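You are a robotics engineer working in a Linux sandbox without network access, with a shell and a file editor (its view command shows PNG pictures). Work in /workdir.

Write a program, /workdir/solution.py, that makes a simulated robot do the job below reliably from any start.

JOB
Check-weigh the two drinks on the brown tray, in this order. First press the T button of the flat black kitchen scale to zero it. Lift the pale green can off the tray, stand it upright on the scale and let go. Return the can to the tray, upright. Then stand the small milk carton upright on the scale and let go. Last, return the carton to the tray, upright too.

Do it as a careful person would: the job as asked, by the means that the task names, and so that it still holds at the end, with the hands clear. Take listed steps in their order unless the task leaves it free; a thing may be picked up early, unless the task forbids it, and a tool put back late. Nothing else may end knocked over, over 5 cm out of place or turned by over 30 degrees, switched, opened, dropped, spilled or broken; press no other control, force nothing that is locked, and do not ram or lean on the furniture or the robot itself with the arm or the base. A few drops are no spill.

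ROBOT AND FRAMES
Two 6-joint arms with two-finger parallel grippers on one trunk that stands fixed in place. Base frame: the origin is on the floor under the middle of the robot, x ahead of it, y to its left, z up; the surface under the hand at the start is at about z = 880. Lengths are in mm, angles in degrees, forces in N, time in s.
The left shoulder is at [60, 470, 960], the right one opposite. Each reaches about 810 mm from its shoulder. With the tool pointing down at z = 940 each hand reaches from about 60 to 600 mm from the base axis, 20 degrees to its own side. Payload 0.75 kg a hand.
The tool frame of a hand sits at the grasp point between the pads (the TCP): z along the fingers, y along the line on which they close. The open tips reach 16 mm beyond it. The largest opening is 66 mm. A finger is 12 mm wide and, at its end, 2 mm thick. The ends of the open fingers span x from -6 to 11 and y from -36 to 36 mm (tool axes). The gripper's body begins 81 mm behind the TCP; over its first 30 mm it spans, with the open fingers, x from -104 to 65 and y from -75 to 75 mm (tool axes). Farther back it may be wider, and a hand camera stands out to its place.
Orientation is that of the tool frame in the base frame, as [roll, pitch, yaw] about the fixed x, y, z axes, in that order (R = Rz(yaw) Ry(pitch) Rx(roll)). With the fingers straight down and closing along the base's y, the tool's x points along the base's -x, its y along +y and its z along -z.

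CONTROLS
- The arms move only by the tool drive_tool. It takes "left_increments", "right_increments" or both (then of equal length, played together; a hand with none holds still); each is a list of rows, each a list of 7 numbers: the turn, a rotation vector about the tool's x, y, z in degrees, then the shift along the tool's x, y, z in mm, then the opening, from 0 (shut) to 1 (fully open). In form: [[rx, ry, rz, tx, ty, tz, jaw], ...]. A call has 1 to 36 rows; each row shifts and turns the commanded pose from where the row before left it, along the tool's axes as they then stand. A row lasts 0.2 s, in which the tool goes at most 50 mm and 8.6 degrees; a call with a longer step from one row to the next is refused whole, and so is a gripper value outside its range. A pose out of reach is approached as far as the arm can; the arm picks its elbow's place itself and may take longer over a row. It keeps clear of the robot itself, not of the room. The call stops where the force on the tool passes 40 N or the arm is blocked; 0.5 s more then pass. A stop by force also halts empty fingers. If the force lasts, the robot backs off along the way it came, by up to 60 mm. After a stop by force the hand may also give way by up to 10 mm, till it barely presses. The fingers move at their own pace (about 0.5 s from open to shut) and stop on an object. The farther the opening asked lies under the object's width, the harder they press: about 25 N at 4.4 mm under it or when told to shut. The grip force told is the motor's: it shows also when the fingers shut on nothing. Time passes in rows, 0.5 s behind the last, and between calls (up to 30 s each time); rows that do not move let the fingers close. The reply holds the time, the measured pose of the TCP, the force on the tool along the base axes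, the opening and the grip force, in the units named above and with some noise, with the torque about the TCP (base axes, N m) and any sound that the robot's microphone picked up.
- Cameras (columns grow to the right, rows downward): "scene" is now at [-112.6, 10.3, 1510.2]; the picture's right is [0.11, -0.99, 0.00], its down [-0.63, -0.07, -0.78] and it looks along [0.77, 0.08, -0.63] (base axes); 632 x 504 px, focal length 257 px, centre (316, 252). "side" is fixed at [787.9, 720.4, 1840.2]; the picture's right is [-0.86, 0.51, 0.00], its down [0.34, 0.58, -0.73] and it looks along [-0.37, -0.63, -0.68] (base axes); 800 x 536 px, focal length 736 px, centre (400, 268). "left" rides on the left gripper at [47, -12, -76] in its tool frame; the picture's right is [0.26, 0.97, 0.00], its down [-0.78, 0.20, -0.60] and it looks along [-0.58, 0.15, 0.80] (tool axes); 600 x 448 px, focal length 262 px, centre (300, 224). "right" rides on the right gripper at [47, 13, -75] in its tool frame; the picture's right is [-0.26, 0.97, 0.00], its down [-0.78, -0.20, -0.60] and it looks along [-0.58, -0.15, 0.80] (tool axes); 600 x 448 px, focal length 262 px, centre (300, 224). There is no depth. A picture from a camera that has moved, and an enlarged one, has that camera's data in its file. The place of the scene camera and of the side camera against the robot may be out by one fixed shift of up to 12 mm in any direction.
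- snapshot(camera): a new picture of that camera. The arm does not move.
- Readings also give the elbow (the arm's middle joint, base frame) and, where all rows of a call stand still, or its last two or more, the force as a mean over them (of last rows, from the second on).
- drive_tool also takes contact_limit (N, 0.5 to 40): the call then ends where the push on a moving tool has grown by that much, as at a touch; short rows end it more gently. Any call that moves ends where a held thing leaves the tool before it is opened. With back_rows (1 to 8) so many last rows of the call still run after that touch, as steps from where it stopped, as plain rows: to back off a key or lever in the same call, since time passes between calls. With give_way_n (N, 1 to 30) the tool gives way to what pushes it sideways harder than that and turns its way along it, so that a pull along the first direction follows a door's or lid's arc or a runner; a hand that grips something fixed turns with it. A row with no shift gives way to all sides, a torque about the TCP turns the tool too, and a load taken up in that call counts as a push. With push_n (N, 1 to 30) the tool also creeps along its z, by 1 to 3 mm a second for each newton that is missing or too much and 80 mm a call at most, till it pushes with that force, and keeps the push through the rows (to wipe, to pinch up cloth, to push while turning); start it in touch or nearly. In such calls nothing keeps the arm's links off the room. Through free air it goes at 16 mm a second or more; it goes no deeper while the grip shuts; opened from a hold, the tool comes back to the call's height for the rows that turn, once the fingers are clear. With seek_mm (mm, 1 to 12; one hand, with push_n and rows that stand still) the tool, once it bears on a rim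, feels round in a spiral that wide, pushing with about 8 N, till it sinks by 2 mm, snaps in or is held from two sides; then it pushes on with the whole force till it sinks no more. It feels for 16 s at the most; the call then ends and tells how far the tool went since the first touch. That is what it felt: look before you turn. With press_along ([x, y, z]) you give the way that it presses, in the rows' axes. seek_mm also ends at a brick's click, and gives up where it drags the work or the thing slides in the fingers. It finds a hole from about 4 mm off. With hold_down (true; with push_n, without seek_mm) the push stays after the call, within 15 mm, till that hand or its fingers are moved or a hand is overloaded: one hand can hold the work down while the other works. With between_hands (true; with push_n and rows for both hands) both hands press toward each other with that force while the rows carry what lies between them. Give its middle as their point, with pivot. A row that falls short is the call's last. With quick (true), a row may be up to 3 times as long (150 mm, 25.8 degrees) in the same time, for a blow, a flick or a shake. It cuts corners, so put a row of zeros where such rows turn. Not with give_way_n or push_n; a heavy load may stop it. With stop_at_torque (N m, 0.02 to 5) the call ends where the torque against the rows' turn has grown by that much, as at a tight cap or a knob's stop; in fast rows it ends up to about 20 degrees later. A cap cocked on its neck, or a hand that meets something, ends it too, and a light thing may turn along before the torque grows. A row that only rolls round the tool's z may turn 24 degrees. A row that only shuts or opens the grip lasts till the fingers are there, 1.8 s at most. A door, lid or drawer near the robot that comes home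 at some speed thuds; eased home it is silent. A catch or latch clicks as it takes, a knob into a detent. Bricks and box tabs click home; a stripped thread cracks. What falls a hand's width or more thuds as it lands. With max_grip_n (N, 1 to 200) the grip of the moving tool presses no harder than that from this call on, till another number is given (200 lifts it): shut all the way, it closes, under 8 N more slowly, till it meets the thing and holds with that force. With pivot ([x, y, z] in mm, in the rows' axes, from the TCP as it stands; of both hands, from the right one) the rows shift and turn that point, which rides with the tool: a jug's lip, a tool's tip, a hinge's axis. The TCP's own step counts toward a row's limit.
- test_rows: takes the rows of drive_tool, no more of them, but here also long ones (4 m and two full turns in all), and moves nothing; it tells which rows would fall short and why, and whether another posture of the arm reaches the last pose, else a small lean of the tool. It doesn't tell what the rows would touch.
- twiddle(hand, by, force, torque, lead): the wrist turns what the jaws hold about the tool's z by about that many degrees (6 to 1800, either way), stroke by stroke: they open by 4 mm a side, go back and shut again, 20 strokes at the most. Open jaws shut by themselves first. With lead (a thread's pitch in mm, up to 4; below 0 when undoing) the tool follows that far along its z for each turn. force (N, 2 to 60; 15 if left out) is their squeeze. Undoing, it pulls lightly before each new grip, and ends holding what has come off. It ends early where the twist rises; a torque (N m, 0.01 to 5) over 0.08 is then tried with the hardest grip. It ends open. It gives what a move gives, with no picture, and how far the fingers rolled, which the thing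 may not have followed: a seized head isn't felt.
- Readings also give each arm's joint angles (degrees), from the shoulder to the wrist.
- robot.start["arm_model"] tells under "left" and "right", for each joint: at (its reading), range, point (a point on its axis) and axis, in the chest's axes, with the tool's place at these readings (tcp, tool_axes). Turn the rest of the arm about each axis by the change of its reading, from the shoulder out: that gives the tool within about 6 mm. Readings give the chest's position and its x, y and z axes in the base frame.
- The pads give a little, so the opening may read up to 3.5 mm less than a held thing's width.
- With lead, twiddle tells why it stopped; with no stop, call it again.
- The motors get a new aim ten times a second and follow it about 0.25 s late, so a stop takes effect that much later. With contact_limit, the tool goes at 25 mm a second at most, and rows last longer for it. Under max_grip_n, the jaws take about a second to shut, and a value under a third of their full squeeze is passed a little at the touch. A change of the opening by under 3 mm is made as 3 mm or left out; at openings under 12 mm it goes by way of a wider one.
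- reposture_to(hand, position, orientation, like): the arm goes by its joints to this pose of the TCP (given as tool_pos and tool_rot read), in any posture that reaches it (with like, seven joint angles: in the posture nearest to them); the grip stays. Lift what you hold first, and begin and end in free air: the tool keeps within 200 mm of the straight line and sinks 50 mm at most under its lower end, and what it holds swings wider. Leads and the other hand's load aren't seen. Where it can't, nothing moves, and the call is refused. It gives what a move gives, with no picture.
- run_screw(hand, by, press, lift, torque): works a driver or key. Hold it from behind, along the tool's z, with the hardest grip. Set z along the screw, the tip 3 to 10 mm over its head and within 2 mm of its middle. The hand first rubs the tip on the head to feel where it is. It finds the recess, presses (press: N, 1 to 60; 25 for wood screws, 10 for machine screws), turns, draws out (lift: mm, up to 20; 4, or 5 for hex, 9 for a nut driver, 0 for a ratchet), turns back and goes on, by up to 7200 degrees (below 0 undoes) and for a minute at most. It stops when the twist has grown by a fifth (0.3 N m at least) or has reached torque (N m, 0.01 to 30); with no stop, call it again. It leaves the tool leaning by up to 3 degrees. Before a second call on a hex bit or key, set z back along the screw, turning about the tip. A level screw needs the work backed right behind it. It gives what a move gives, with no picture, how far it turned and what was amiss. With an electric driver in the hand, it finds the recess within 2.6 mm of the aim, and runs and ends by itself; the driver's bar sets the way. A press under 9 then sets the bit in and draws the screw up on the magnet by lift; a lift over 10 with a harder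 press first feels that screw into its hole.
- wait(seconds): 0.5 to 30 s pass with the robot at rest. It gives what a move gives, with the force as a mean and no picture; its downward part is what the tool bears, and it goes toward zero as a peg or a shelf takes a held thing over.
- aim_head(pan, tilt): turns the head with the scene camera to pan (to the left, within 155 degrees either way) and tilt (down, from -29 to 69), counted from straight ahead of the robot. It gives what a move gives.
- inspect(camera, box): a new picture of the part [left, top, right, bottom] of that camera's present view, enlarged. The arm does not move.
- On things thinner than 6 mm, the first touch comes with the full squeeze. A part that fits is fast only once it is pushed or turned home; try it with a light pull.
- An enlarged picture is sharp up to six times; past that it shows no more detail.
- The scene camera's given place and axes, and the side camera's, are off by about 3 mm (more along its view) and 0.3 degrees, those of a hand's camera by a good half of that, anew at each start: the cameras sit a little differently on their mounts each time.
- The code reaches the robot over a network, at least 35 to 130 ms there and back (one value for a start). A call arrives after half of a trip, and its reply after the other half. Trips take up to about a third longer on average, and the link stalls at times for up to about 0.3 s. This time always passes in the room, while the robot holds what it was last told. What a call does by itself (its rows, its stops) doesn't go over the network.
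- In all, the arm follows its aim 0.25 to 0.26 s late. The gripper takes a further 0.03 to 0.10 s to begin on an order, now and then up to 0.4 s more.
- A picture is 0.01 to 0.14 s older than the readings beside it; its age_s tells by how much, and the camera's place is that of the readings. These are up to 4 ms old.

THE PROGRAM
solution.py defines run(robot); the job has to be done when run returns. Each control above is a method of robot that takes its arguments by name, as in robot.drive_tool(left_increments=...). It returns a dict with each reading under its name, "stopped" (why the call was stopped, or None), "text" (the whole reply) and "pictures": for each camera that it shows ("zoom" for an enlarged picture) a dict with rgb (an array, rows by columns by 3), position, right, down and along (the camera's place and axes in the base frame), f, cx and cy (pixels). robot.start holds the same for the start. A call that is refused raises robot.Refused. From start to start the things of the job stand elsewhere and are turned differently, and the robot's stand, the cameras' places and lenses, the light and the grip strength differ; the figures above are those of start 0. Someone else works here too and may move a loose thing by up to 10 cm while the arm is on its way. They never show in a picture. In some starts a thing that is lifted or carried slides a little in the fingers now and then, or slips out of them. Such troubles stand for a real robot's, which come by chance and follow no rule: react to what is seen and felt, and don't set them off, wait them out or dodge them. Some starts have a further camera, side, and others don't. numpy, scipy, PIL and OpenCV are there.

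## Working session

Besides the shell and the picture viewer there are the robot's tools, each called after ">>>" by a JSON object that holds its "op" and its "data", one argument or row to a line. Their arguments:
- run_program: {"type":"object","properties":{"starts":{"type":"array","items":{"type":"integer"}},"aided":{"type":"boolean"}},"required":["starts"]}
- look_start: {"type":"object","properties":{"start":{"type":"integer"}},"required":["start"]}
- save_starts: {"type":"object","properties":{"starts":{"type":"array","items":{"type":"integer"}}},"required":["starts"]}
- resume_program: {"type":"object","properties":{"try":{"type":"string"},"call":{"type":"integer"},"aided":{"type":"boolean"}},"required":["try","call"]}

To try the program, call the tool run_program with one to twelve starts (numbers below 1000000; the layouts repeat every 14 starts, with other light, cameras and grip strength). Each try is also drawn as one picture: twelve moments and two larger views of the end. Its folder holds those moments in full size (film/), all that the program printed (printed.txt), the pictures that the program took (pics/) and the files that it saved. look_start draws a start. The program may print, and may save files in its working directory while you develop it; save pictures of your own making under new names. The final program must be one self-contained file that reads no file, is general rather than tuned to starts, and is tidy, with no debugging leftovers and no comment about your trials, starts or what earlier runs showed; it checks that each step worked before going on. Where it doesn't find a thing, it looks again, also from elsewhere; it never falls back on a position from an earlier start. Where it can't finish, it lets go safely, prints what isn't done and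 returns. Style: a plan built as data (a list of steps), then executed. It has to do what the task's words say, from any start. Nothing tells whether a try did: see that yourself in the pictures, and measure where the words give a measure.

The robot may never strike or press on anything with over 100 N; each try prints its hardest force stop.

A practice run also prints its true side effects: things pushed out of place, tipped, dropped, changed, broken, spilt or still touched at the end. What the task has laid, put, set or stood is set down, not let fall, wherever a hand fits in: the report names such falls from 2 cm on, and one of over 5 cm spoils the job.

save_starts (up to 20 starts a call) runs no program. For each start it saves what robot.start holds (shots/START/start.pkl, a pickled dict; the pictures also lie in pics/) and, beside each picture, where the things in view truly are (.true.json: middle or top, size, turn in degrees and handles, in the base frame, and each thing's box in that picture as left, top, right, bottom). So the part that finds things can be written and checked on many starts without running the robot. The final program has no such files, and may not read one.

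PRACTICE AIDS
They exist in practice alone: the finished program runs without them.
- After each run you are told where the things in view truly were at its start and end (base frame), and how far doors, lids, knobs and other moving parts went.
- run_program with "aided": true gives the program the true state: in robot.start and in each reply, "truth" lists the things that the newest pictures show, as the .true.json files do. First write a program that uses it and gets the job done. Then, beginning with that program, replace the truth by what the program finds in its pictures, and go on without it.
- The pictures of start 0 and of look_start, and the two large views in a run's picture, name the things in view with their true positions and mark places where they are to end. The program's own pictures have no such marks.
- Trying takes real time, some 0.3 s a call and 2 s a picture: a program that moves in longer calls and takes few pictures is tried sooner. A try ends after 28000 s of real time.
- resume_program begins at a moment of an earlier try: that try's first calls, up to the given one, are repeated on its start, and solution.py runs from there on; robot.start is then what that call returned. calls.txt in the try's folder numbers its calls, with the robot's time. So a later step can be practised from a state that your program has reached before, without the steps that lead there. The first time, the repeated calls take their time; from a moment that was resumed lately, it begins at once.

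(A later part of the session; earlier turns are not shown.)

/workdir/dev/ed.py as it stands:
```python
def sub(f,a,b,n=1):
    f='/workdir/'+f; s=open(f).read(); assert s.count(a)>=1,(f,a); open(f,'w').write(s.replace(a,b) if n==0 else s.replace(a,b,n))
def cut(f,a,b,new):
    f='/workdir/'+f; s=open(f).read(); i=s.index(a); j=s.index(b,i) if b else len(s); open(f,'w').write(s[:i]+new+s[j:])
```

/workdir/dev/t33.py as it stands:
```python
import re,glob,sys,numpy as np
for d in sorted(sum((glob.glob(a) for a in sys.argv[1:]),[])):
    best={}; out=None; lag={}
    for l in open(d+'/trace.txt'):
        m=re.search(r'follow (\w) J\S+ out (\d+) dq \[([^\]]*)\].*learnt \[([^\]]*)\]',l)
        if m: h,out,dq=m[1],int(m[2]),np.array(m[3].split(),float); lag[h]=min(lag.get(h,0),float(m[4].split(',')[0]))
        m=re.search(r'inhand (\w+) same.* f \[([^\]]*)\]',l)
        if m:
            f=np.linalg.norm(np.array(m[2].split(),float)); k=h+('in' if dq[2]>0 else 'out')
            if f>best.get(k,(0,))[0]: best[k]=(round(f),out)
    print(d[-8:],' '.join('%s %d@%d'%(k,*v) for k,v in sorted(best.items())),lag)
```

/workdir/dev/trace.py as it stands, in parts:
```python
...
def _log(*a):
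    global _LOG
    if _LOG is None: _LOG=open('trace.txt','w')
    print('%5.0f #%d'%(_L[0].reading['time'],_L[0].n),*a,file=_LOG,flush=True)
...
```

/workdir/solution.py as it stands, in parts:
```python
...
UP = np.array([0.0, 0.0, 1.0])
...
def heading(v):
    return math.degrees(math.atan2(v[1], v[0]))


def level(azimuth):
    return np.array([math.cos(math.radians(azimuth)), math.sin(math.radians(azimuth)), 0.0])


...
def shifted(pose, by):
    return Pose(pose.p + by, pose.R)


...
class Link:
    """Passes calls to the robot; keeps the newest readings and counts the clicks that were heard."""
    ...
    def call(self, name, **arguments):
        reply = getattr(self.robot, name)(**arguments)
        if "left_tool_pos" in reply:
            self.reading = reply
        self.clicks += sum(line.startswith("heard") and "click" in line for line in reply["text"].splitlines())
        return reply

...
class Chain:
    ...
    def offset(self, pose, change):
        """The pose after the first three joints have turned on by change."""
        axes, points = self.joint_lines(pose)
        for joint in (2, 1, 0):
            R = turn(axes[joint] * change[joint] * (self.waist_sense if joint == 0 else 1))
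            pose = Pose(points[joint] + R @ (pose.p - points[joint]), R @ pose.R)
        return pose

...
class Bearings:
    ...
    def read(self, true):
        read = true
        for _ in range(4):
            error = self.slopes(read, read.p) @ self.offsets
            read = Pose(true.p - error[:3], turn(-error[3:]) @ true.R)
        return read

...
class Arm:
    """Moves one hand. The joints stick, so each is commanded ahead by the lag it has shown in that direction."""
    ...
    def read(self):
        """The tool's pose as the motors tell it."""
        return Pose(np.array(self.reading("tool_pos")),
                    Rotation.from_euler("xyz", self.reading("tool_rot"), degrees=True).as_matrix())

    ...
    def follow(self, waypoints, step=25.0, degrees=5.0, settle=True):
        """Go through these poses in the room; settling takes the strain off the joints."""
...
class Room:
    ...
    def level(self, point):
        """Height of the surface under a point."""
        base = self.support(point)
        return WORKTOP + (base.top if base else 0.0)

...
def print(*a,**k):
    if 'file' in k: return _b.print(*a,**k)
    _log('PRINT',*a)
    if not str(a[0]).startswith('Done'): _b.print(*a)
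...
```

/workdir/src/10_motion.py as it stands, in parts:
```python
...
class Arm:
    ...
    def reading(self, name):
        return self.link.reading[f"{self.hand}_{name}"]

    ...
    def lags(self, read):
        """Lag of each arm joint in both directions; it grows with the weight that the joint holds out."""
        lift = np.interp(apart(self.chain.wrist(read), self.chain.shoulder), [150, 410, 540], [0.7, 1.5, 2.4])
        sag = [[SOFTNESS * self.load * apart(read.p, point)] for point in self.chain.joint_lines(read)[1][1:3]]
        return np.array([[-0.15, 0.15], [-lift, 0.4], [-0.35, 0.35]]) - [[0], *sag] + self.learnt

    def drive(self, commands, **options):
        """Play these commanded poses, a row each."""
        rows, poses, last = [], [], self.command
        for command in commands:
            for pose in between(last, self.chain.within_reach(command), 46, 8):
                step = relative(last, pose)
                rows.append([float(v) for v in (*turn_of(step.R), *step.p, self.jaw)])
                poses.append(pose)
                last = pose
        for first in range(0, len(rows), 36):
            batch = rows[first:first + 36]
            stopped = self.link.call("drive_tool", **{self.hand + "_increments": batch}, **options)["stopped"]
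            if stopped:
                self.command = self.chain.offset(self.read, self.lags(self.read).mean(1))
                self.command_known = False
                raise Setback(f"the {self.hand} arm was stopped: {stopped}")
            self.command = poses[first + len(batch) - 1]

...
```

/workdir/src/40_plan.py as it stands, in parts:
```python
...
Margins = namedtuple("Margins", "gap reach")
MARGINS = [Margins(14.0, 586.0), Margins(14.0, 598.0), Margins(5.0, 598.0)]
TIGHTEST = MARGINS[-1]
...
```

>>> {"op": "run_program", "data": {
  "starts": [254,268,282]
}}

```text
start 254: the program ran to its end; ended at 591 s after 446 calls; force stops 0; side effects: none; picture: runs/033_start254/film.png
truly, at the start (base frame, mm): kitchen scale tare button middle [543.0, -273.0, 899.0], slid to -0.0 (shut 0.0, open 2.0); empty soda can middle [480.0, 120.0, 945.0], turned -90.0 degrees; kitchen scale middle [477.0, -195.0, 889.0], turned 8.0 degrees; mess tray middle [480.0, 170.0, 890.0], turned 0.0 degrees; chocolate milk carton middle [480.0, 250.0, 933.0], turned -90.0 degrees; orange middle [354.0, -685.0, 918.0], turned -39.0 degrees; orange middle [356.0, -782.0, 920.0], turned -171.0 degrees; orange middle [366.0, -610.0, 921.0], turned -101.0 degrees; orange middle [451.0, -708.0, 919.0], turned 135.0 degrees; orange crate middle [440.0, -770.0, 935.0], turned -94.0 degrees; orange middle [335.0, -854.0, 919.0], turned 124.0 degrees; orange middle [453.0, -780.0, 920.0], turned 53.0 degrees; orange middle [440.0, -628.0, 919.0], turned -52.0 degrees; orange middle [440.0, -865.0, 920.0], turned -141.0 degrees; orange middle [340.0, -941.0, 921.0], turned -107.0 degrees; orange middle [542.0, -617.0, 921.0], turned 125.0 degrees
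truly, at the end (base frame, mm): kitchen scale tare button middle [543.0, -273.0, 899.0], slid to -0.0 (shut 0.0, open 2.0); empty soda can middle [421.0, 103.0, 945.0], turned -96.0 degrees; kitchen scale middle [477.0, -195.0, 889.0], turned 8.0 degrees; mess tray middle [480.0, 170.0, 890.0], turned 0.0 degrees; chocolate milk carton middle [391.0, 235.0, 933.0], turned -87.0 degrees; orange middle [366.0, -610.0, 921.0], turned -101.0 degrees; orange middle [440.0, -628.0, 919.0], turned -52.0 degrees; orange middle [354.0, -685.0, 918.0], turned -39.0 degrees
truly, parts that move: kitchen scale tare button slides from 0 (shut) to 2 (open) mm: -0 at the start, -0 to 2 on the way, -0 at the end; third island back left drawer slides from 0 (shut) to 260 (open) mm: 0 at the start, 0 to 0 on the way, 0 at the end; bread bin lid turns from 0 (shut) to 78 (open) degrees: -0 at the start, -0 to -0 on the way, -0 at the end

start 268: the program ran to its end; ended at 529 s after 387 calls; force stops 0; side effects: none; picture: runs/033_start268/film.png
truly, at the start (base frame, mm): kitchen scale tare button middle [543.0, -273.0, 899.0], slid to -0.0 (shut 0.0, open 2.0); empty soda can middle [480.0, 120.0, 945.0], turned -90.0 degrees; kitchen scale middle [477.0, -195.0, 889.0], turned 8.0 degrees; mess tray middle [480.0, 170.0, 890.0], turned 0.0 degrees; chocolate milk carton middle [480.0, 250.0, 933.0], turned -90.0 degrees; orange middle [354.0, -685.0, 918.0], turned -39.0 degrees; orange middle [356.0, -782.0, 920.0], turned -171.0 degrees; orange middle [366.0, -610.0, 921.0], turned -101.0 degrees; orange middle [451.0, -708.0, 919.0], turned 135.0 degrees; orange crate middle [440.0, -770.0, 935.0], turned -94.0 degrees; orange middle [335.0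, -854.0, 919.0], turned 124.0 degrees; orange middle [453.0, -780.0, 920.0], turned 53.0 degrees; orange middle [440.0, -628.0, 919.0], turned -52.0 degrees; orange middle [440.0, -865.0, 920.0], turned -141.0 degrees; orange middle [340.0, -941.0, 921.0], turned -107.0 degrees; orange middle [542.0, -617.0, 921.0], turned 125.0 degrees
truly, at the end (base frame, mm): kitchen scale tare button middle [543.0, -273.0, 899.0], slid to -0.0 (shut 0.0, open 2.0); empty soda can middle [361.0, 106.0, 945.0], turned -116.0 degrees; kitchen scale middle [477.0, -195.0, 889.0], turned 8.0 degrees; mess tray middle [480.0, 170.0, 890.0], turned 0.0 degrees; chocolate milk carton middle [598.0, 102.0, 933.0], turned -72.0 degrees; orange middle [366.0, -610.0, 921.0], turned -101.0 degrees; orange middle [354.0, -685.0, 918.0], turned -39.0 degrees; orange middle [440.0, -628.0, 919.0], turned -52.0 degrees
truly, parts that move: kitchen scale tare button slides from 0 (shut) to 2 (open) mm: -0 at the start, -0 to 2 on the way, -0 at the end; bread bin lid turns from 0 (shut) to 78 (open) degrees: -0 at the start, -0 to -0 on the way, -0 at the end; third island back left drawer slides from 0 (shut) to 260 (open) mm: 0 at the start, 0 to 0 on the way, 0 at the end; scale platter slides from -1 (shut) to 16 (open) mm: -0 at the start, -0 to -0 on the way, -0 at the end

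start 282: the program ran to its end; ended at 625 s after 474 calls; force stops 0; side effects: none; picture: runs/033_start282/film.png
truly, at the start (base frame, mm): kitchen scale tare button middle [543.0, -273.0, 899.0], slid to -0.0 (shut 0.0, open 2.0); empty soda can middle [480.0, 120.0, 945.0], turned -90.0 degrees; kitchen scale middle [477.0, -195.0, 889.0], turned 8.0 degrees; mess tray middle [480.0, 170.0, 890.0], turned 0.0 degrees; chocolate milk carton middle [480.0, 250.0, 933.0], turned -90.0 degrees; orange middle [354.0, -685.0, 918.0], turned -39.0 degrees; orange middle [356.0, -782.0, 920.0], turned -171.0 degrees; orange middle [366.0, -610.0, 921.0], turned -101.0 degrees; orange middle [451.0, -708.0, 919.0], turned 135.0 degrees; orange crate middle [440.0, -770.0, 935.0], turned -94.0 degrees; orange middle [335.0, -854.0, 919.0], turned 124.0 degrees; orange middle [453.0, -780.0, 920.0], turned 53.0 degrees; orange middle [440.0, -628.0, 919.0], turned -52.0 degrees; orange middle [440.0, -865.0, 920.0], turned -141.0 degrees; orange middle [340.0, -941.0, 921.0], turned -107.0 degrees; orange middle [542.0, -617.0, 921.0], turned 125.0 degrees
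truly, at the end (base frame, mm): kitchen scale tare button middle [543.0, -273.0, 899.0], slid to -0.0 (shut 0.0, open 2.0); empty soda can middle [421.0, 107.0, 945.0], turned -158.0 degrees; kitchen scale middle [477.0, -195.0, 889.0], turned 8.0 degrees; mess tray middle [480.0, 170.0, 890.0], turned 0.0 degrees; chocolate milk carton middle [391.0, 240.0, 933.0], turned -85.0 degrees; orange middle [366.0, -610.0, 921.0], turned -101.0 degrees; orange middle [440.0, -628.0, 919.0], turned -52.0 degrees; orange middle [354.0, -685.0, 918.0], turned -39.0 degrees
truly, parts that move: kitchen scale tare button slides from 0 (shut) to 2 (open) mm: -0 at the start, -0 to 2 on the way, -0 at the end; bread bin lid turns from 0 (shut) to 78 (open) degrees: -0 at the start, -0 to -0 on the way, -0 at the end; third island back left drawer slides from 0 (shut) to 260 (open) mm: 0 at the start, 0 to 0 on the way, 0 at the end
Trying again: the right hand does not see the can where it was.
```

```bash
cd /workdir; python3 dev/summ.py runs/033_* | sed 's/\/None//g' | cut -c1-210; python3 dev/t33.py 'runs/033_*'; grep -h -E "take |set down" runs/033_start268/trace.txt | cut -c1-120; cat src/[0-3]*.py src_bak4/40_plan.py src/[56]*.py dev/trace.py | sed 's/MARGINS = \[Margins(14.0, 586.0), /MARGINS = [/' > solution.py
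```

```text
033_start254   591 #446 {'carton': 0.57, 'scale': 0.73, 'can': 0.59, 'in': 0.52} clicks 1 
   can l-1/48 w59.6 -> k6 touch -1/5
   can r69/55 w58.8 -> k17 touch +2/4
   can r9/55 w58.4 [SHIFT k3 t7 low 897 lean -14 w57.6 POOR] -> k5 touch -2/5
   can r58/55 w58.8 -> k19 touch -1/5
   carton l2/62 w56.8 -> k33 touch -0/6
   carton l-45/62 w56.8 -> k29 touch +2/4
033_start268   529 #387 {'carton': 0.57, 'scale': 0.73, 'can': 0.58, 'in': 0.46} clicks 1 
   can l-0/48 w59.0 -> k9 touch +0/5
   can r61/48 w59.0 -> k18 touch -0/6
   can r9/55 w58.0 [SHIFT k3 t6 low 909 lean -8 w58.0] -> k20 touch -0/3
   carton l-89/62 w56.7 [SHIFT k8 t16 low 890 lean 1 w56.7] -> k26 touch -0/6
   carton l-70/62 w56.7 -> k18 touch +1/5
033_start282   625 #474 {'carton': 0.59, 'scale': 0.73, 'can': 0.6, 'in': 0.56} clicks 1 
   can l-1/48 w59.3 -> k8 touch -0/5
   can r62/48
      ***   154 #103   sight FAIL can 0.11 0.44 
      ***   154 #103 PRINT Trying again: the right hand does not see the can where it was.
   can l-1/48 w59.3 -> k7 touch -5/8
   can r62/48 w59.3 -> k18 touch -0/5
   can r57/55 w58.1 -> k20 touch -1/5
   carton l1/62 w56.9 -> k33 touch -2/8
   carton l-46/62 w56.9 -> k29 touch +2/4
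start254 lin 31@540 lout 28@559 rin 28@540 rout 28@557 {'r': -0.74, 'l': -1.05}
start268 lin 37@563 lout 28@572 rin 26@519 rout 25@537 {'r': -0.6, 'l': -1.26}
start282 lin 30@540 lout 27@556 rin 31@554 rout 30@564 {'r': -0.87, 'l': -1.59}
   33 #23 PRINT Done: take bearings with the left hand.
   50 #34 PRINT Done: take bearings with the right hand.
   78 #51 take can left az -0 48
  121 #86 set down [377.8 110.5 884. ] az -25 tcp z 959.2 width 59.0 [ 59.   7.   0. 110. -51.  31.  72.]
  147 #101 take can right az 61 48
  210 #150 set down [ 489.4 -188.1  898. ] az 9 tcp z 967.5 width 59.0 [ 42.  13.   0. 101. -48.  34.  60.]
  239 #166 take can right az 9 55
  304 #221 set down [378.  109.9 884. ] az 61 tcp z 960.0 width 57.5 [62. 40.  0. 56. -1. 40. -4.]
  329 #234 take carton left az -89 62
  410 #303 set down [ 471.  -158.5  898. ] az -69 tcp z 951.8 width 56.7 [ 54.  50.   0.  50.  38.  23. -42.]
  439 #319 take carton left az -70 62
  502 #372 set down [609.8 112.7 884. ] az -71 tcp z 939.7 width 56.7 [ 21.  38.   0.  71.  70.  46. -90.]
```

>>> {"op": "run_program", "data": {
  "starts": [254]
}}

```text
start 254: the program ran to its end; ended at 514 s after 380 calls; force stops 0; side effects: none; picture: runs/034_start254/film.png
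truly, at the start (base frame, mm): kitchen scale tare button middle [543.0, -273.0, 899.0], slid to -0.0 (shut 0.0, open 2.0); empty soda can middle [480.0, 120.0, 945.0], turned -90.0 degrees; kitchen scale middle [477.0, -195.0, 889.0], turned 8.0 degrees; mess tray middle [480.0, 170.0, 890.0], turned 0.0 degrees; chocolate milk carton middle [480.0, 250.0, 933.0], turned -90.0 degrees; orange middle [354.0, -685.0, 918.0], turned -39.0 degrees; orange middle [356.0, -782.0, 920.0], turned -171.0 degrees; orange middle [366.0, -610.0, 921.0], turned -101.0 degrees; orange middle [451.0, -708.0, 919.0], turned 135.0 degrees; orange crate middle [440.0, -770.0, 935.0], turned -94.0 degrees; orange middle [335.0, -854.0, 919.0], turned 124.0 degrees; orange middle [453.0, -780.0, 920.0], turned 53.0 degrees; orange middle [440.0, -628.0, 919.0], turned -52.0 degrees; orange middle [440.0, -865.0, 920.0], turned -141.0 degrees; orange middle [340.0, -941.0, 921.0], turned -107.0 degrees; orange middle [542.0, -617.0, 921.0], turned 125.0 degrees
truly, at the end (base frame, mm): kitchen scale tare button middle [543.0, -273.0, 899.0], slid to -0.0 (shut 0.0, open 2.0); empty soda can middle [451.0, 103.0, 945.0], turned -130.0 degrees; kitchen scale middle [477.0, -195.0, 889.0], turned 8.0 degrees; mess tray middle [480.0, 170.0, 890.0], turned 0.0 degrees; chocolate milk carton middle [421.0, 232.0, 933.0], turned -86.0 degrees; orange middle [366.0, -610.0, 921.0], turned -101.0 degrees; orange middle [440.0, -628.0, 919.0], turned -52.0 degrees; orange middle [354.0, -685.0, 918.0], turned -39.0 degrees
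truly, parts that move: kitchen scale tare button slides from 0 (shut) to 2 (open) mm: -0 at the start, -0 to 2 on the way, -0 at the end; third island back left drawer slides from 0 (shut) to 260 (open) mm: 0 at the start, 0 to 0 on the way, 0 at the end; bread bin lid turns from 0 (shut) to 78 (open) degrees: -0 at the start, -0 to -0 on the way, -0 at the end
Trying again: the right hand does not see the can where it was.
```

```bash
cd /workdir; cat > dev/inject2.py <<'E'

_n=[0]; _dr=Arm.drive
def _drive(self,commands,**o):
    if self.load and not o and len(commands)>5:
        _n[0]+=1
        if _n[0]%17==4:
            _log('   INJECT stop'); o=dict(contact_limit=0.5)
    return _dr(self,commands,**o)
Arm.drive=_drive
E
cat src/*.py dev/trace.py dev/inject2.py > solution.py
```

```text
(no output)
```

>>> {"op": "run_program", "data": {
  "starts": [254,246],
  "aided": true
}}

```text
start 254: the program crashed; ended at 118 s after 82 calls; force stops 0; side effects: soda can is still touched; picture: runs/035_start254/film.png
truly, at the start (base frame, mm): kitchen scale tare button middle [543.0, -273.0, 899.0], slid to -0.0 (shut 0.0, open 2.0); empty soda can middle [480.0, 120.0, 945.0], turned -90.0 degrees; kitchen scale middle [477.0, -195.0, 889.0], turned 8.0 degrees; mess tray middle [480.0, 170.0, 890.0], turned 0.0 degrees; chocolate milk carton middle [480.0, 250.0, 933.0], turned -90.0 degrees; orange middle [354.0, -685.0, 918.0], turned -39.0 degrees; orange middle [356.0, -782.0, 920.0], turned -171.0 degrees; orange middle [366.0, -610.0, 921.0], turned -101.0 degrees; orange middle [451.0, -708.0, 919.0], turned 135.0 degrees; orange crate middle [440.0, -770.0, 935.0], turned -94.0 degrees; orange middle [335.0, -854.0,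 919.0], turned 124.0 degrees; orange middle [453.0, -780.0, 920.0], turned 53.0 degrees; orange middle [440.0, -628.0, 919.0], turned -52.0 degrees; orange middle [440.0, -865.0, 920.0], turned -141.0 degrees; orange middle [340.0, -941.0, 921.0], turned -107.0 degrees; orange middle [542.0, -617.0, 921.0], turned 125.0 degrees
truly, at the end (base frame, mm): kitchen scale tare button middle [543.0, -273.0, 899.0], slid to -0.0 (shut 0.0, open 2.0); empty soda can middle [422.0, 105.0, 964.0], turned -109.0 degrees; kitchen scale middle [477.0, -195.0, 889.0], turned 8.0 degrees; mess tray middle [480.0, 170.0, 890.0], turned 0.0 degrees; chocolate milk carton middle [480.0, 250.0, 933.0], turned -90.0 degrees; orange middle [366.0, -610.0, 921.0], turned -101.0 degrees; orange middle [440.0, -628.0, 919.0], turned -52.0 degrees; orange middle [354.0, -685.0, 918.0], turned -39.0 degrees
truly, parts that move: kitchen scale tare button slides from 0 (shut) to 2 (open) mm: -0 at the start, -0 to 2 on the way, -0 at the end; third island back left drawer slides from 0 (shut) to 260 (open) mm: 0 at the start, 0 to 0 on the way, 0 at the end; bread bin lid turns from 0 (shut) to 78 (open) degrees: -0 at the start, -0 to -0 on the way, -0 at the end
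Trying again: the left arm was stopped: stopped in row 1 (left hand): the force on the tool changed by as much as was asked; the commanded pose now lies on the row's line, as far along as the tool got.
Traceback (most recent call last):
  File "solution.py", line 1629, in run
    step.action(job, *step.arguments)
    ~~~~~~~~~~~^^^^^^^^^^^^^^^^^^^^^^
  File "solution.py", line 1508, in stand
    self.persist(lambda: self.move_once(drink, base), lambda: self.room.stands_on(drink, base))
    ~~~~~~~~~~~~^^^^^^^^^^^^^^^^^^^^^^^^^^^^^^^^^^^^^^^^^^^^^^^^^^^^^^^^^^^^^^^^^^^^^^^^^^^^^^^
  File "solution.py", line 1420, in persist
    self.look_round()
    ~~~~~~~~~~~~~~~^^
  File "solution.py", line 1405, in look_round
    hand.clear_off()
    ~~~~~~~~~~~~~~^^
  File "solution.py", line 1293, in clear_off
    self.feel_down(self.pose.p[2] - 30)
    ~~~~~~~~~~~~~~^^^^^^^^^^^^^^^^^^^^^
  File "solution.py", line 1280, in feel_down
    free, overs = self.bearing_force(), [math.inf] * 4
                  ~~~~~~~~~~~~~~~~~~^^
  File "solution.py", line 347, in bearing_force
    return self.reading("mean force")[2]
           ~~~~~~~~~~~~^^^^^^^^^^^^^^
  File "solution.py", line 253, in reading
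    return self.link.reading[f"{self.hand}_{name}"]
           ~~~~~~~~~~~~~~~~~^^^^^^^^^^^^^^^^^^^^^^^
KeyError: 'left_mean force'

start 246: the program ran to its end; ended at 493 s after 361 calls; force stops 0; side effects: none; picture: runs/035_start246/film.png
truly, at the start (base frame, mm): kitchen scale tare button middle [338.0, -125.0, 899.0], slid to -0.0 (shut 0.0, open 2.0); empty soda can middle [480.0, 120.0, 945.0], turned -90.0 degrees; kitchen scale middle [440.0, -114.0, 889.0], turned -117.0 degrees; mess tray middle [480.0, 170.0, 890.0], turned 0.0 degrees; chocolate milk carton middle [480.0, 250.0, 933.0], turned -90.0 degrees
truly, at the end (base frame, mm): kitchen scale tare button middle [338.0, -125.0, 899.0], slid to -0.0 (shut 0.0, open 2.0); empty soda can middle [484.0, 100.0, 945.0], turned -92.0 degrees; kitchen scale middle [440.0, -114.0, 889.0], turned -117.0 degrees; mess tray middle [480.0, 170.0, 890.0], turned 0.0 degrees; chocolate milk carton middle [456.0, 241.0, 933.0], turned -96.0 degrees; orange middle [366.0, -610.0, 921.0], turned -101.0 degrees; orange middle [440.0, -628.0, 919.0], turned -52.0 degrees; orange middle [354.0, -685.0, 918.0], turned -39.0 degrees
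truly, parts that move: kitchen scale tare button slides from 0 (shut) to 2 (open) mm: -0 at the start, -0 to 2 on the way, -0 at the end; bread bin lid turns from 0 (shut) to 78 (open) degrees: -0 at the start, -0 to -0 on the way, -0 at the end
```

```bash
cd /workdir; python3 - <<'E'
import sys; sys.path.insert(0,'dev')
from ed import *
sub('src/10_motion.py','''        return self.reading("mean force")[2]
''','''        if f"{self.hand}_mean force" not in self.link.reading:
            self.drive([self.command] * 3)
        return self.reading("mean force")[2]
''')
E
grep -n -B2 -A8 "INJECT" runs/035_start246/trace.txt | grep -v -E "low can|glance" | cut -c1-180; cat dev/inject.py
```

```text
48-  115 #72      follow l J0.5 out 465 dq [ 0.6  1.2 -1.3] err q [-0.04, 0.11, -0.05] cmd [0.1, -0.16, -0.93] err [ 0.6  2.1 -1.3] learnt [-0.68, -0.61]
49-  115 #73    inhand can same fit 0.66 low 912 lean -1 held 912 | true low 912 tilt 0 w 58.3 8.4 f [-10.  13.  -0.] xy [476.  66.] firm
50:  115 #73    INJECT stop
51-  117 #74    !! drive_tool stopped in row 3 (left hand): the force on the tool changed by as much as was asked; the commanded pose now lies on the row's line, as far along as th
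52-  117 #75    inhand can same fit 0.66 low 912 lean 0 held 912 | true low 912 tilt 0 w 58.3 8.4 f [ 5. -6.  2.] xy [474.  60.] firm
53-  117 #75   new route 11 [ 443.  -100.6  898. ] tilt 55 upright 55
54-  117 #76    inhand can same fit 0.65 low 912 lean 0 held 912 | true low 912 tilt 0 w 58.3 8.4 f [ 5. -6.  2.] xy [474.  60.] firm
55-  117 #78     low carton 0.26 0.58 [381.1  76.2 884. ]
57-  121 #79      follow l J0.5 out 472 dq [ 0.7  1.1 -1.9] err q [-0.11, 0.28, 0.06] cmd [0.13, -0.25, -0.89] err [ 1.6  2.3 -3.1] learnt [-0.68, -0.84]
58-  121 #80    inhand can same fit 0.69 low 910 lean 0 held 910 | true low 911 tilt 0 w 58.3 7.9 f [-4.  6.  3.] xy [472.  44.] firm
--
114-  210 #139      follow l J0.5 out 488 dq [-0.3 -1.5  2.6] err q [0.1, 0.17, -0.16] cmd [-0.02, -2.82, -0.05] err [-1.3 -2.1 -1.2] learnt [-0.87, -0.87]
115-  210 #140    inhand can same fit 0.66 low 912 lean -1 held 912 | true low 912 tilt 0 w 58.9 8.4 f [ 13. -19.  -3.] xy [468.   5.] firm
116:  210 #140    INJECT stop
117-  211 #141    !! drive_tool stopped in row 2 (left hand): the force on the tool changed by as much as was asked; the commanded pose now lies on the row's line, as far along as 
118-  211 #142    inhand can same fit 0.68 low 911 lean -0 held 910 | true low 910 tilt 0 w 58.9 9.0 f [-8. 10. -2.] xy [467.   8.] firm
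119-  211 #142   new route 7 [486.7 103.9 884. ] tilt 55 upright 55
120-  211 #143    inhand can same fit 0.68 low 911 lean -0 held 910 | true low 910 tilt 0 w 58.9 9.0 f [-8. 10. -2.] xy [467.   8.] firm
121-  211 #145     low carton 0.25 0.55 [384.4  76.3 884. ]
123-  215 #146      follow l J0.5 out 479 dq [-0.3 -1.9  3. ] err q [0.06, 0.67, -0.42] cmd [-0.1, -2.88, 0.08] err [ 0.6 -2.2 -4. ] learnt [-1.35, -0.87]
124-  215 #147    inhand can same fit 0.69 low 909 lean -1 held 909 | true low 908 tilt 0 w 58.9 8.8 f [ 10. -14.  -3.] xy [471.  25.] firm
--
183-  301 #208      follow l J0.5 out 324 dq [ 1.7  0.2 -0.3] err q [0.09, -0.1, -0.01] cmd [0.15, -0.32, -1.01] err [0.2 0.2 1.2] learnt [-0.56, -0.19]
184-  301 #209    inhand carton same fit 0.63 low 914 lean -0 held 913 | true low 914 tilt 0 w 57.1 13.6 f [-5. 12. -1.] xy [369. 114.] firm
185:  301 #209    INJECT stop
186-  303 #210    !! drive_tool stopped in row 1 (left hand): the force on the tool changed by as much as was asked; the commanded pose now lies on the row's line, as far along as 
187-  303 #211    inhand carton same fit 0.62 low 914 lean -0 held 914 | true low 915 tilt 0 w 57.1 12.9 f [ 1. -4.  1.] xy [368. 113.] firm
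188-  303 #211   new route 15 [ 436.8 -113.1  898. ] tilt 48 upright 48
189-  303 #212    inhand carton same fit 0.62 low 914 lean -0 held 914 | true low 915 tilt 0 w 57.1 12.9 f [ 1. -4.  1.] xy [368. 113.] firm
192-  306 #215      follow l J0.5 out 327 dq [ 1.7  0.4 -0.4] err q [-0.07, 0.49, 0.39] cmd [0.08, -0.24, -1.0] err [ 0.2  2.5 -6.2] learnt [-0.56, -0.58]
193-  306 #216    inhand carton same fit 0.63 low 907 lean 1 held 906 | true low 907 tilt 1 w 57.1 13.7 f [-4.  7. -2.] xy [355. 102.] firm
--
246-  387 #273      follow l J0.5 out 518 dq [ 0.5 -5.   8.8] err q [-0.07, 0.15, 0.01] cmd [0.08, -3.51, -0.15] err [ 0.1  0.9 -2.6] learnt [-0.75, -0.69]
247-  387 #274    inhand carton same fit 0.58 low 910 lean 0 held 910 | true low 910 tilt 1 w 56.8 13.2 f [ 16. -24.  -4.] xy [428. -93.] firm
248:  387 #274    INJECT stop
249-  388 #275    !! drive_tool stopped in row 2 (left hand): the force on the tool changed by as much as was asked; the commanded pose now lies on the row's line, as far along as 
250-  388 #276    inhand carton same fit 0.62 low 912 lean 0 held 912 | true low 912 tilt 1 w 56.8 14.0 f [-12.  20.  -4.] xy [427. -91.] firm
251-  388 #276   new route 22 [455.8 233.9 884. ] tilt 47 upright 47
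252-  388 #277    inhand carton same fit 0.61 low 912 lean 0 held 912 | true low 912 tilt 1 w 56.8 14.0 f [-12.  20.  -4.] xy [427. -91.] firm
254-  392 #280      follow l J0.5 out 497 dq [ 0.3 -3.9  7. ] err q [-0.16, 1.46, -0.32] cmd [0.14, -3.46, -0.15] err [  0.2  -0.7 -14.6] learnt [-1.23, -0.69]
255-  392 #281    inhand carton same fit 0.59 low 899 lean -1 held 897 | true low 898 tilt 1 w 56.8 13.4 f [ 13. -22.  -3.] xy [420. -73.] firm
256-  395 #282      follow l J0.5 out 501 dq [ 0.  -0.9 -1.5] err q [-0.05, 0.92, -0.56] cmd [0.1, -3.97, -1.16] err [ 0.8 -1.7 -6.4] learnt [-1.71, -0.69]
--
295-  442 #321    inhand carton same fit 0.62 low 894 lean -2 held 895 | true low 894 tilt 1 w 56.8 13.5 f [  1.  -1. -12.] xy [398. 155.] firm
297:  442 #323    INJECT stop
298-  444 #324    !! drive_tool stopped in row 2 (left hand): the force on the tool changed by as much as was asked; the commanded pose now lies on the row's line, as far along as 
299-  444 #325    inhand carton same fit 0.63 low 896 lean -2 held 896 | true low 895 tilt 1 w 56.8 13.6 f [ 0. -0.  2.] xy [400. 156.] firm
300-  444 #325   new route 8 [455.9 234.1 884. ] tilt 45 upright 45
301-  444 #326    inhand carton same fit 0.63 low 896 lean -2 held 896 | true low 895 tilt 1 w 56.8 13.6 f [ 0. -0.  2.] xy [400. 156.] firm
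303-  448 #329      follow l J0.5 out 333 dq [-2.4 -0.7 -0.1] err q [0.14, 0.74, 0.05] cmd [-0.19, -4.2, -0.83] err [-0.8  0.1 -5.8] learnt [-2.99, -2.02]
304-  448 #330    inhand carton same fit 0.61 low 890 lean 1 held 891 | true low 888 tilt 2 w 56.8 13.0 f [  1.  -3. -12.] xy [404. 172.] firm
305-  450 #331      follow l J0.5 out 334 dq [-0.  -0.7 -0.5] err q [0.01, 0.31, 0.29] cmd [-0.12, -4.69, -0.87] err [-0.3 -0.4 -3.1] learnt [-3.24, -2.02]

# ---- practice only: slacken the grip at a random stretch, to exercise the recovery
import random as _r
_rng=_r.Random(); _plan={}
_carry0=Job.carry
def _carry(self,load,route):
    if 'seed' not in _plan: _plan['seed']=1; _plan['n']=0; _rng.seed(str(self.link.robot.start['left_tool_pos']))
    _plan['at']=_rng.randrange(1,max(2,len(route)-1)) if _rng.random()<0.6 and _plan['n']<4 else -1; _plan['k']=0
    return _carry0(self,load,route)
Job.carry=_carry
_bring0=Load.bring_to
def _bring(self,spot):
    if _plan['k']==_plan['at']:
        _plan['n']+=1; _log('   INJECT',self.drink.name,spot.p); self.hand.jaw=min(0.985,(self.hand.width+4.5)/66)
    _plan['k']+=1
    _bring0(self,spot)
Load.bring_to=_bring
```

```bash
cd /workdir; cat > dev/exp3.py <<'E'

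def run(robot):
    link=Link(robot)
    r=link.call('wait',seconds=0.5)
    st=dict(r); st['arm_model']=robot.start['arm_model']; link.reading=st
    h=Arm(link,'left'); ch=h.chain; h.jaw=0.5; h.load=2.4; base=h.read
    h.command=ch.offset(base,[-0.07,-3.2,1.62]); h.learnt=np.array([[0,0],[-1.55,-1.56],[1.0,1.0]])
    u=level(heading(base.p-ch.shoulder))
    def go(out,up):
        t=shifted(base,out*u+up*UP)
        try: h.follow([t],step=7,degrees=3,settle=False); s=''
        except Setback as e: s='STOP '+str(e)[30:50]
        print(out,up,'err out %.1f z %.1f'%((h.read.p-t.p)@u,(h.read.p-t.p)[2]),'learnt',h.learnt[1:].round(2).tolist(),s); return s
    go(0,10)
    for far in (8,12,14):
        go(far,10)
        for k in range(5):
            if not go(-20,10): break
        go(-25,22); go(-25,10)
E
cat src/*.py dev/exp3.py > solution.py
```

```text
(no output)
```

>>> {"op": "resume_program", "data": {
  "try": "031_start254",
  "call": 339
}}

```text
start 254: the program ran to its end; ended at 529 s after 23 calls; force stops 9, the hardest at 40 N; side effects: chocolate milk is still touched; chocolate milk does not stay where it was left; picture: runs/036_start254/film.png
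truly, at the start (base frame, mm): kitchen scale tare button middle [543.0, -273.0, 899.0], slid to -0.0 (shut 0.0, open 2.0); empty soda can middle [480.0, 120.0, 945.0], turned -90.0 degrees; kitchen scale middle [477.0, -195.0, 889.0], turned 8.0 degrees; mess tray middle [480.0, 170.0, 890.0], turned 0.0 degrees; chocolate milk carton middle [480.0, 250.0, 933.0], turned -90.0 degrees; orange middle [354.0, -685.0, 918.0], turned -39.0 degrees; orange middle [356.0, -782.0, 920.0], turned -171.0 degrees; orange middle [366.0, -610.0, 921.0], turned -101.0 degrees; orange middle [451.0, -708.0, 919.0], turned 135.0 degrees; orange crate middle [440.0, -770.0, 935.0], turned -94.0 degrees; orange middle [335.0, -854.0, 919.0], turned 124.0 degrees; orange middle [453.0, -780.0, 920.0], turned 53.0 degrees; orange middle [440.0, -628.0, 919.0], turned -52.0 degrees; orange middle [440.0, -865.0, 920.0], turned -141.0 degrees; orange middle [340.0, -941.0, 921.0], turned -107.0 degrees; orange middle [542.0, -617.0, 921.0], turned 125.0 degrees
truly, at the end (base frame, mm): kitchen scale tare button middle [543.0, -273.0, 899.0], slid to -0.0 (shut 0.0, open 2.0); empty soda can middle [424.0, 102.0, 945.0], turned -160.0 degrees; kitchen scale middle [477.0, -195.0, 889.0], turned 8.0 degrees; mess tray middle [480.0, 170.0, 890.0], turned 0.0 degrees; chocolate milk carton middle [425.0, -160.0, 960.0], turned -137.0 degrees; orange middle [366.0, -610.0, 921.0], turned -101.0 degrees; bread bin middle [769.0, -350.0, 972.0], turned 90.0 degrees; orange middle [440.0, -628.0, 919.0], turned -52.0 degrees; orange middle [354.0, -685.0, 918.0], turned -39.0 degrees
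truly, parts that move: kitchen scale tare button slides from 0 (shut) to 2 (open) mm: -0 at the start, -0 to -0 on the way, -0 at the end; bread bin lid turns from 0 (shut) to 78 (open) degrees: -0 at the start, -0 to -0 on the way, -0 at the end
0 10 err out 0.9 z 4.2 learnt [[-1.32, -1.56], [0.76, 1.0]] 
8 10 err out 1.7 z 11.0 learnt [[-1.32, -1.14], [0.85, 1.0]] 
-20 10 err out 27.9 z 13.1 learnt [[-1.32, -1.14], [0.85, 1.0]] STOP ped in row 4 (left h
-20 10 err out 23.9 z -13.5 learnt [[-1.32, -1.14], [0.85, 1.0]] STOP ped in row 5 (left h
-20 10 err out 19.6 z -27.2 learnt [[-1.32, -1.14], [0.85, 1.0]] STOP ped in row 4 (left h
-20 10 err out -0.1 z -11.0 learnt [[-1.8, -1.14], [0.85, 1.04]] 
-25 22 err out 0.1 z -3.6 learnt [[-2.05, -1.14], [0.85, 1.18]] 
-25 10 err out -1.6 z -13.3 learnt [[-2.05, -1.62], [0.85, 0.73]] 
12 10 err out 1.0 z -2.7 learnt [[-2.05, -1.92], [1.02, 0.73]] 
-20 10 err out 31.4 z -16.0 learnt [[-2.05, -1.92], [1.02, 0.73]] STOP ped in row 4 (left h
-20 10 err out 28.9 z -21.2 learnt [[-2.05, -1.92], [1.02, 0.73]] STOP ped in row 4 (left h
-20 10 err out 25.8 z -30.9 learnt [[-2.05, -1.92], [1.02, 0.73]] STOP ped in row 3 (left h
-20 10 err out -0.8 z -12.8 learnt [[-2.53, -1.92], [1.02, 0.43]] 
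-25 22 err out 0.9 z -4.6 learnt [[-2.89, -1.92], [1.02, 0.43]] 
-25 10 err out -0.7 z -9.1 learnt [[-2.89, -2.22], [1.02, -0.05]] 
14 10 err out -0.5 z -10.4 learnt [[-2.89, -2.33], [0.54, -0.05]] 
-20 10 err out 32.2 z -17.0 learnt [[-2.89, -2.33], [0.54, -0.05]] STOP ped in row 4 (left h
-20 10 err out 30.1 z -31.3 learnt [[-2.89, -2.33], [0.54, -0.05]] STOP ped in row 4 (left h
-20 10 err out 28.3 z -29.2 learnt [[-2.89, -2.33], [0.54, -0.05]] STOP ped in row 4 (left h
-20 10 err out 0.5 z -10.6 learnt [[-3.37, -2.33], [0.54, -0.09]] 
-25 22 err out 1.2 z -3.4 learnt [[-3.76, -2.33], [0.54, 0.15]] 
-25 10 err out 0.7 z -18.7 learnt [[-3.76, -2.81], [0.54, 0.27]]
```

```bash
cd /workdir; python3 - <<'E'
import sys; sys.path.insert(0,'dev')
from ed import *
sub('src/10_motion.py','''                self.command = self.chain.offset(self.read, self.lags(self.read).mean(1))
                self.command_known = False
''','''                self.command, self.command_known, self.learnt = self.read, False, np.zeros((3, 2))
''')
E
cat src/*.py dev/exp3.py > solution.py
```

```text
(no output)
```

>>> {"op": "resume_program", "data": {
  "try": "031_start254",
  "call": 339
}}

```text
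start 254: the program ran to its end; ended at 516 s after 26 calls; force stops 21, the hardest at 40 N; side effects: chocolate milk is still touched; picture: runs/037_start254/film.png
truly, at the start (base frame, mm): kitchen scale tare button middle [543.0, -273.0, 899.0], slid to -0.0 (shut 0.0, open 2.0); empty soda can middle [480.0, 120.0, 945.0], turned -90.0 degrees; kitchen scale middle [477.0, -195.0, 889.0], turned 8.0 degrees; mess tray middle [480.0, 170.0, 890.0], turned 0.0 degrees; chocolate milk carton middle [480.0, 250.0, 933.0], turned -90.0 degrees; orange middle [354.0, -685.0, 918.0], turned -39.0 degrees; orange middle [356.0, -782.0, 920.0], turned -171.0 degrees; orange middle [366.0, -610.0, 921.0], turned -101.0 degrees; orange middle [451.0, -708.0, 919.0], turned 135.0 degrees; orange crate middle [440.0, -770.0, 935.0], turned -94.0 degrees; orange middle [335.0, -854.0, 919.0], turned 124.0 degrees; orange middle [453.0, -780.0, 920.0], turned 53.0 degrees; orange middle [440.0, -628.0, 919.0], turned -52.0 degrees; orange middle [440.0, -865.0, 920.0], turned -141.0 degrees; orange middle [340.0, -941.0, 921.0], turned -107.0 degrees; orange middle [542.0, -617.0, 921.0], turned 125.0 degrees
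truly, at the end (base frame, mm): kitchen scale tare button middle [543.0, -273.0, 899.0], slid to -0.0 (shut 0.0, open 2.0); empty soda can middle [424.0, 102.0, 945.0], turned -160.0 degrees; kitchen scale middle [477.0, -195.0, 889.0], turned 8.0 degrees; mess tray middle [480.0, 170.0, 890.0], turned 0.0 degrees; chocolate milk carton middle [443.0, -183.0, 947.0], turned -136.0 degrees; bread bin middle [769.0, -350.0, 972.0], turned 90.0 degrees; orange middle [366.0, -610.0, 921.0], turned -101.0 degrees; orange middle [440.0, -628.0, 919.0], turned -52.0 degrees; orange middle [354.0, -685.0, 918.0], turned -39.0 degrees; bread bin lid middle [835.0, -350.0, 996.0], turned to -0.0 degrees (shut 0.0, open 78.0)
truly, parts that move: kitchen scale tare button slides from 0 (shut) to 2 (open) mm: -0 at the start, -0 to -0 on the way, -0 at the end; bread bin lid turns from 0 (shut) to 78 (open) degrees: -0 at the start, -0 to -0 on the way, -0 at the end
0 10 err out 1.2 z 6.7 learnt [[-1.31, -1.56], [1.03, 1.0]] 
8 10 err out 1.6 z 8.5 learnt [[-1.31, -1.51], [1.51, 1.0]] 
-20 10 err out 27.4 z 7.6 learnt [[0.0, 0.0], [0.0, 0.0]] STOP ped in row 5 (left h
-20 10 err out 26.1 z 2.7 learnt [[0.0, 0.0], [0.0, 0.0]] STOP ped in row 3 (left h
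-20 10 err out 24.9 z -6.5 learnt [[0.0, 0.0], [0.0, 0.0]] STOP ped in row 3 (left h
-20 10 err out 22.7 z -14.7 learnt [[0.0, 0.0], [0.0, 0.0]] STOP ped in row 3 (left h
-20 10 err out 20.0 z 6.5 learnt [[0.0, 0.0], [0.0, 0.0]] STOP ped in row 5 (left h
-25 22 err out 23.6 z -15.6 learnt [[0.0, 0.0], [0.0, 0.0]] STOP ped in row 3 (left h
-25 10 err out 21.0 z -10.6 learnt [[0.0, 0.0], [0.0, 0.0]] STOP ped in row 3 (left h
12 10 err out 0.3 z 17.0 learnt [[0.0, 0.48], [0.48, 0.0]] 
-20 10 err out 32.0 z 17.4 learnt [[0.0, 0.0], [0.0, 0.0]] STOP ped in row 4 (left h
-20 10 err out 29.4 z -1.8 learnt [[0.0, 0.0], [0.0, 0.0]] STOP ped in row 3 (left h
-20 10 err out 28.0 z -7.3 learnt [[0.0, 0.0], [0.0, 0.0]] STOP ped in row 3 (left h
-20 10 err out 25.4 z -21.7 learnt [[0.0, 0.0], [0.0, 0.0]] STOP ped in row 3 (left h
-20 10 err out 23.8 z -27.2 learnt [[0.0, 0.0], [0.0, 0.0]] STOP ped in row 3 (left h
-25 22 err out 26.8 z -42.3 learnt [[0.0, 0.0], [0.0, 0.0]] STOP ped in row 3 (left h
-25 10 err out 25.2 z -30.5 learnt [[0.0, 0.0], [0.0, 0.0]] STOP ped in row 3 (left h
14 10 err out 0.8 z 12.2 learnt [[0.0, 0.47], [0.37, 0.0]] 
-20 10 err out 33.5 z -4.0 learnt [[0.0, 0.0], [0.0, 0.0]] STOP ped in row 3 (left h
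-20 10 err out 31.9 z -13.1 learnt [[0.0, 0.0], [0.0, 0.0]] STOP ped in row 3 (left h
-20 10 err out 30.5 z -14.7 learnt [[0.0, 0.0], [0.0, 0.0]] STOP ped in row 4 (left h
-20 10 err out 29.1 z -24.4 learnt [[0.0, 0.0], [0.0, 0.0]] STOP ped in row 3 (left h
-20 10 err out 27.1 z -29.7 learnt [[0.0, 0.0], [0.0, 0.0]] STOP ped in row 4 (left h
-25 22 err out 31.2 z -40.1 learnt [[0.0, 0.0], [0.0, 0.0]] STOP ped in row 4 (left h
-25 10 err out 29.5 z -31.5 learnt [[0.0, 0.0], [0.0, 0.0]] STOP ped in row 3 (left h
```

```bash
cd /workdir; python3 - <<'E'
import sys; sys.path.insert(0,'dev')
from ed import *
sub('src/10_motion.py','''                self.command, self.command_known, self.learnt = self.read, False, np.zeros((3, 2))
''','''                # The robot now commands the measured pose, which makes up for most of the mean lag.
                self.command = self.chain.offset(self.read, 0.75 * self.lags(self.read).mean(1))
                self.command_known = False
''')
sub('dev/exp3.py','''        t=shifted(base,out*u+up*UP)
''','''        t=shifted(base,out*u+up*UP)
        for _ in range(3):
            short=t.p[2]-h.read.p[2]
            if short>3.5:
                try: h.follow([shifted(h.read,short*UP)],step=7,settle=False); print('   lift %.0f -> %.0f'%(short,t.p[2]-h.read.p[2]))
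                except Setback: print('   lift STOP')
''')
sub('dev/exp3.py','for far in (8,12,14)','for far in (2,8,12)')
E
cat src/*.py dev/exp3.py > solution.py
```

```text
(no output)
```

>>> {"op": "resume_program", "data": {
  "try": "031_start254",
  "call": 339
}}

```text
start 254: the program ran to its end; ended at 545 s after 43 calls; force stops 17, the hardest at 40 N; side effects: chocolate milk is still touched; picture: runs/038_start254/film.png
truly, at the start (base frame, mm): kitchen scale tare button middle [543.0, -273.0, 899.0], slid to -0.0 (shut 0.0, open 2.0); empty soda can middle [480.0, 120.0, 945.0], turned -90.0 degrees; kitchen scale middle [477.0, -195.0, 889.0], turned 8.0 degrees; mess tray middle [480.0, 170.0, 890.0], turned 0.0 degrees; chocolate milk carton middle [480.0, 250.0, 933.0], turned -90.0 degrees; orange middle [354.0, -685.0, 918.0], turned -39.0 degrees; orange middle [356.0, -782.0, 920.0], turned -171.0 degrees; orange middle [366.0, -610.0, 921.0], turned -101.0 degrees; orange middle [451.0, -708.0, 919.0], turned 135.0 degrees; orange crate middle [440.0, -770.0, 935.0], turned -94.0 degrees; orange middle [335.0, -854.0, 919.0], turned 124.0 degrees; orange middle [453.0, -780.0, 920.0], turned 53.0 degrees; orange middle [440.0, -628.0, 919.0], turned -52.0 degrees; orange middle [440.0, -865.0, 920.0], turned -141.0 degrees; orange middle [340.0, -941.0, 921.0], turned -107.0 degrees; orange middle [542.0, -617.0, 921.0], turned 125.0 degrees
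truly, at the end (base frame, mm): kitchen scale tare button middle [543.0, -273.0, 899.0], slid to -0.0 (shut 0.0, open 2.0); empty soda can middle [424.0, 102.0, 945.0], turned -160.0 degrees; kitchen scale middle [477.0, -195.0, 889.0], turned 8.0 degrees; mess tray middle [480.0, 170.0, 890.0], turned 0.0 degrees; chocolate milk carton middle [441.0, -177.0, 971.0], turned -135.0 degrees; bread bin middle [769.0, -350.0, 972.0], turned 90.0 degrees; orange middle [366.0, -610.0, 921.0], turned -101.0 degrees; orange middle [440.0, -628.0, 919.0], turned -52.0 degrees; orange middle [354.0, -685.0, 918.0], turned -39.0 degrees; bread bin lid middle [835.0, -350.0, 996.0], turned to -0.0 degrees (shut 0.0, open 78.0)
truly, parts that move: kitchen scale tare button slides from 0 (shut) to 2 (open) mm: -0 at the start, -0 to -0 on the way, -0 at the end; bread bin lid turns from 0 (shut) to 78 (open) degrees: -0 at the start, -0 to -0 on the way, -0 at the end
   lift 10 -> -7
0 10 err out 2.3 z 6.6 learnt [[-1.31, -1.74], [1.03, 1.48]] 
2 10 err out 2.3 z 12.0 learnt [[-1.31, -1.71], [1.51, 1.48]] 
-20 10 err out 22.2 z 6.0 learnt [[-1.31, -1.71], [1.51, 1.48]] STOP ped in row 4 (left h
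-20 10 err out 18.0 z -11.3 learnt [[-1.31, -1.71], [1.51, 1.48]] STOP ped in row 4 (left h
   lift 11 -> 7
   lift 7 -> -8
-20 10 err out 15.3 z -0.7 learnt [[-1.56, -1.71], [1.51, 1.48]] STOP ped in row 4 (left h
-20 10 err out -1.3 z -6.6 learnt [[-1.74, -1.71], [1.51, 1.17]] 
   lift 19 -> 6
   lift 6 -> -1
-25 22 err out -0.4 z 3.0 learnt [[-1.77, -1.71], [1.29, 1.11]] 
-25 10 err out -0.0 z 1.8 learnt [[-1.77, -1.6], [1.29, 1.05]] 
8 10 err out 1.6 z -2.5 learnt [[-1.77, -2.08], [1.77, 1.05]] 
-20 10 err out 27.3 z -16.7 learnt [[-1.77, -2.08], [1.77, 1.05]] STOP ped in row 4 (left h
   lift 17 -> 3
-20 10 err out 24.9 z -5.7 learnt [[-1.77, -2.08], [1.5, 1.05]] STOP ped in row 3 (left h
   lift 6 -> 4
   lift 4 -> -5
-20 10 err out 22.8 z -0.1 learnt [[-1.77, -2.08], [1.54, 1.05]] STOP ped in row 4 (left h
-20 10 err out 20.6 z -9.6 learnt [[-1.77, -2.08], [1.54, 1.05]] STOP ped in row 4 (left h
   lift 10 -> 0
-20 10 err out 18.4 z -2.3 learnt [[-1.73, -2.08], [1.48, 1.05]] STOP ped in row 4 (left h
   lift 14 -> 4
   lift 4 -> -2
-25 22 err out 22.6 z -8.2 learnt [[-1.73, -2.25], [1.51, 1.05]] STOP ped in row 4 (left h
-25 10 err out 20.7 z -8.7 learnt [[-1.73, -2.25], [1.51, 1.05]] STOP ped in row 4 (left h
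   lift 9 -> -0
12 10 err out -1.2 z 4.0 learnt [[-1.73, -1.77], [0.85, 1.05]] 
-20 10 err out 28.7 z -7.6 learnt [[-1.73, -1.77], [0.85, 1.05]] STOP ped in row 4 (left h
   lift 8 -> -4
-20 10 err out 26.2 z -11.4 learnt [[-1.73, -1.77], [0.84, 1.05]] STOP ped in row 3 (left h
   lift 11 -> -5
-20 10 err out 24.3 z -0.1 learnt [[-1.73, -1.66], [1.2, 1.05]] STOP ped in row 4 (left h
-20 10 err out 22.3 z -4.6 learnt [[-1.73, -1.66], [1.2, 1.05]] STOP ped in row 4 (left h
   lift 5 -> -9
-20 10 err out 21.0 z 1.5 learnt [[-1.73, -1.66], [1.68, 1.05]] STOP ped in row 5 (left h
   lift 10 -> 8
   lift 8 -> 5
   lift 5 -> -0
-25 22 err out 26.0 z -4.7 learnt [[-1.73, -2.27], [1.83, 1.05]] STOP ped in row 4 (left h
-25 10 err out 24.0 z -7.4 learnt [[-1.73, -2.27], [1.83, 1.05]] STOP ped in row 3 (left h
```

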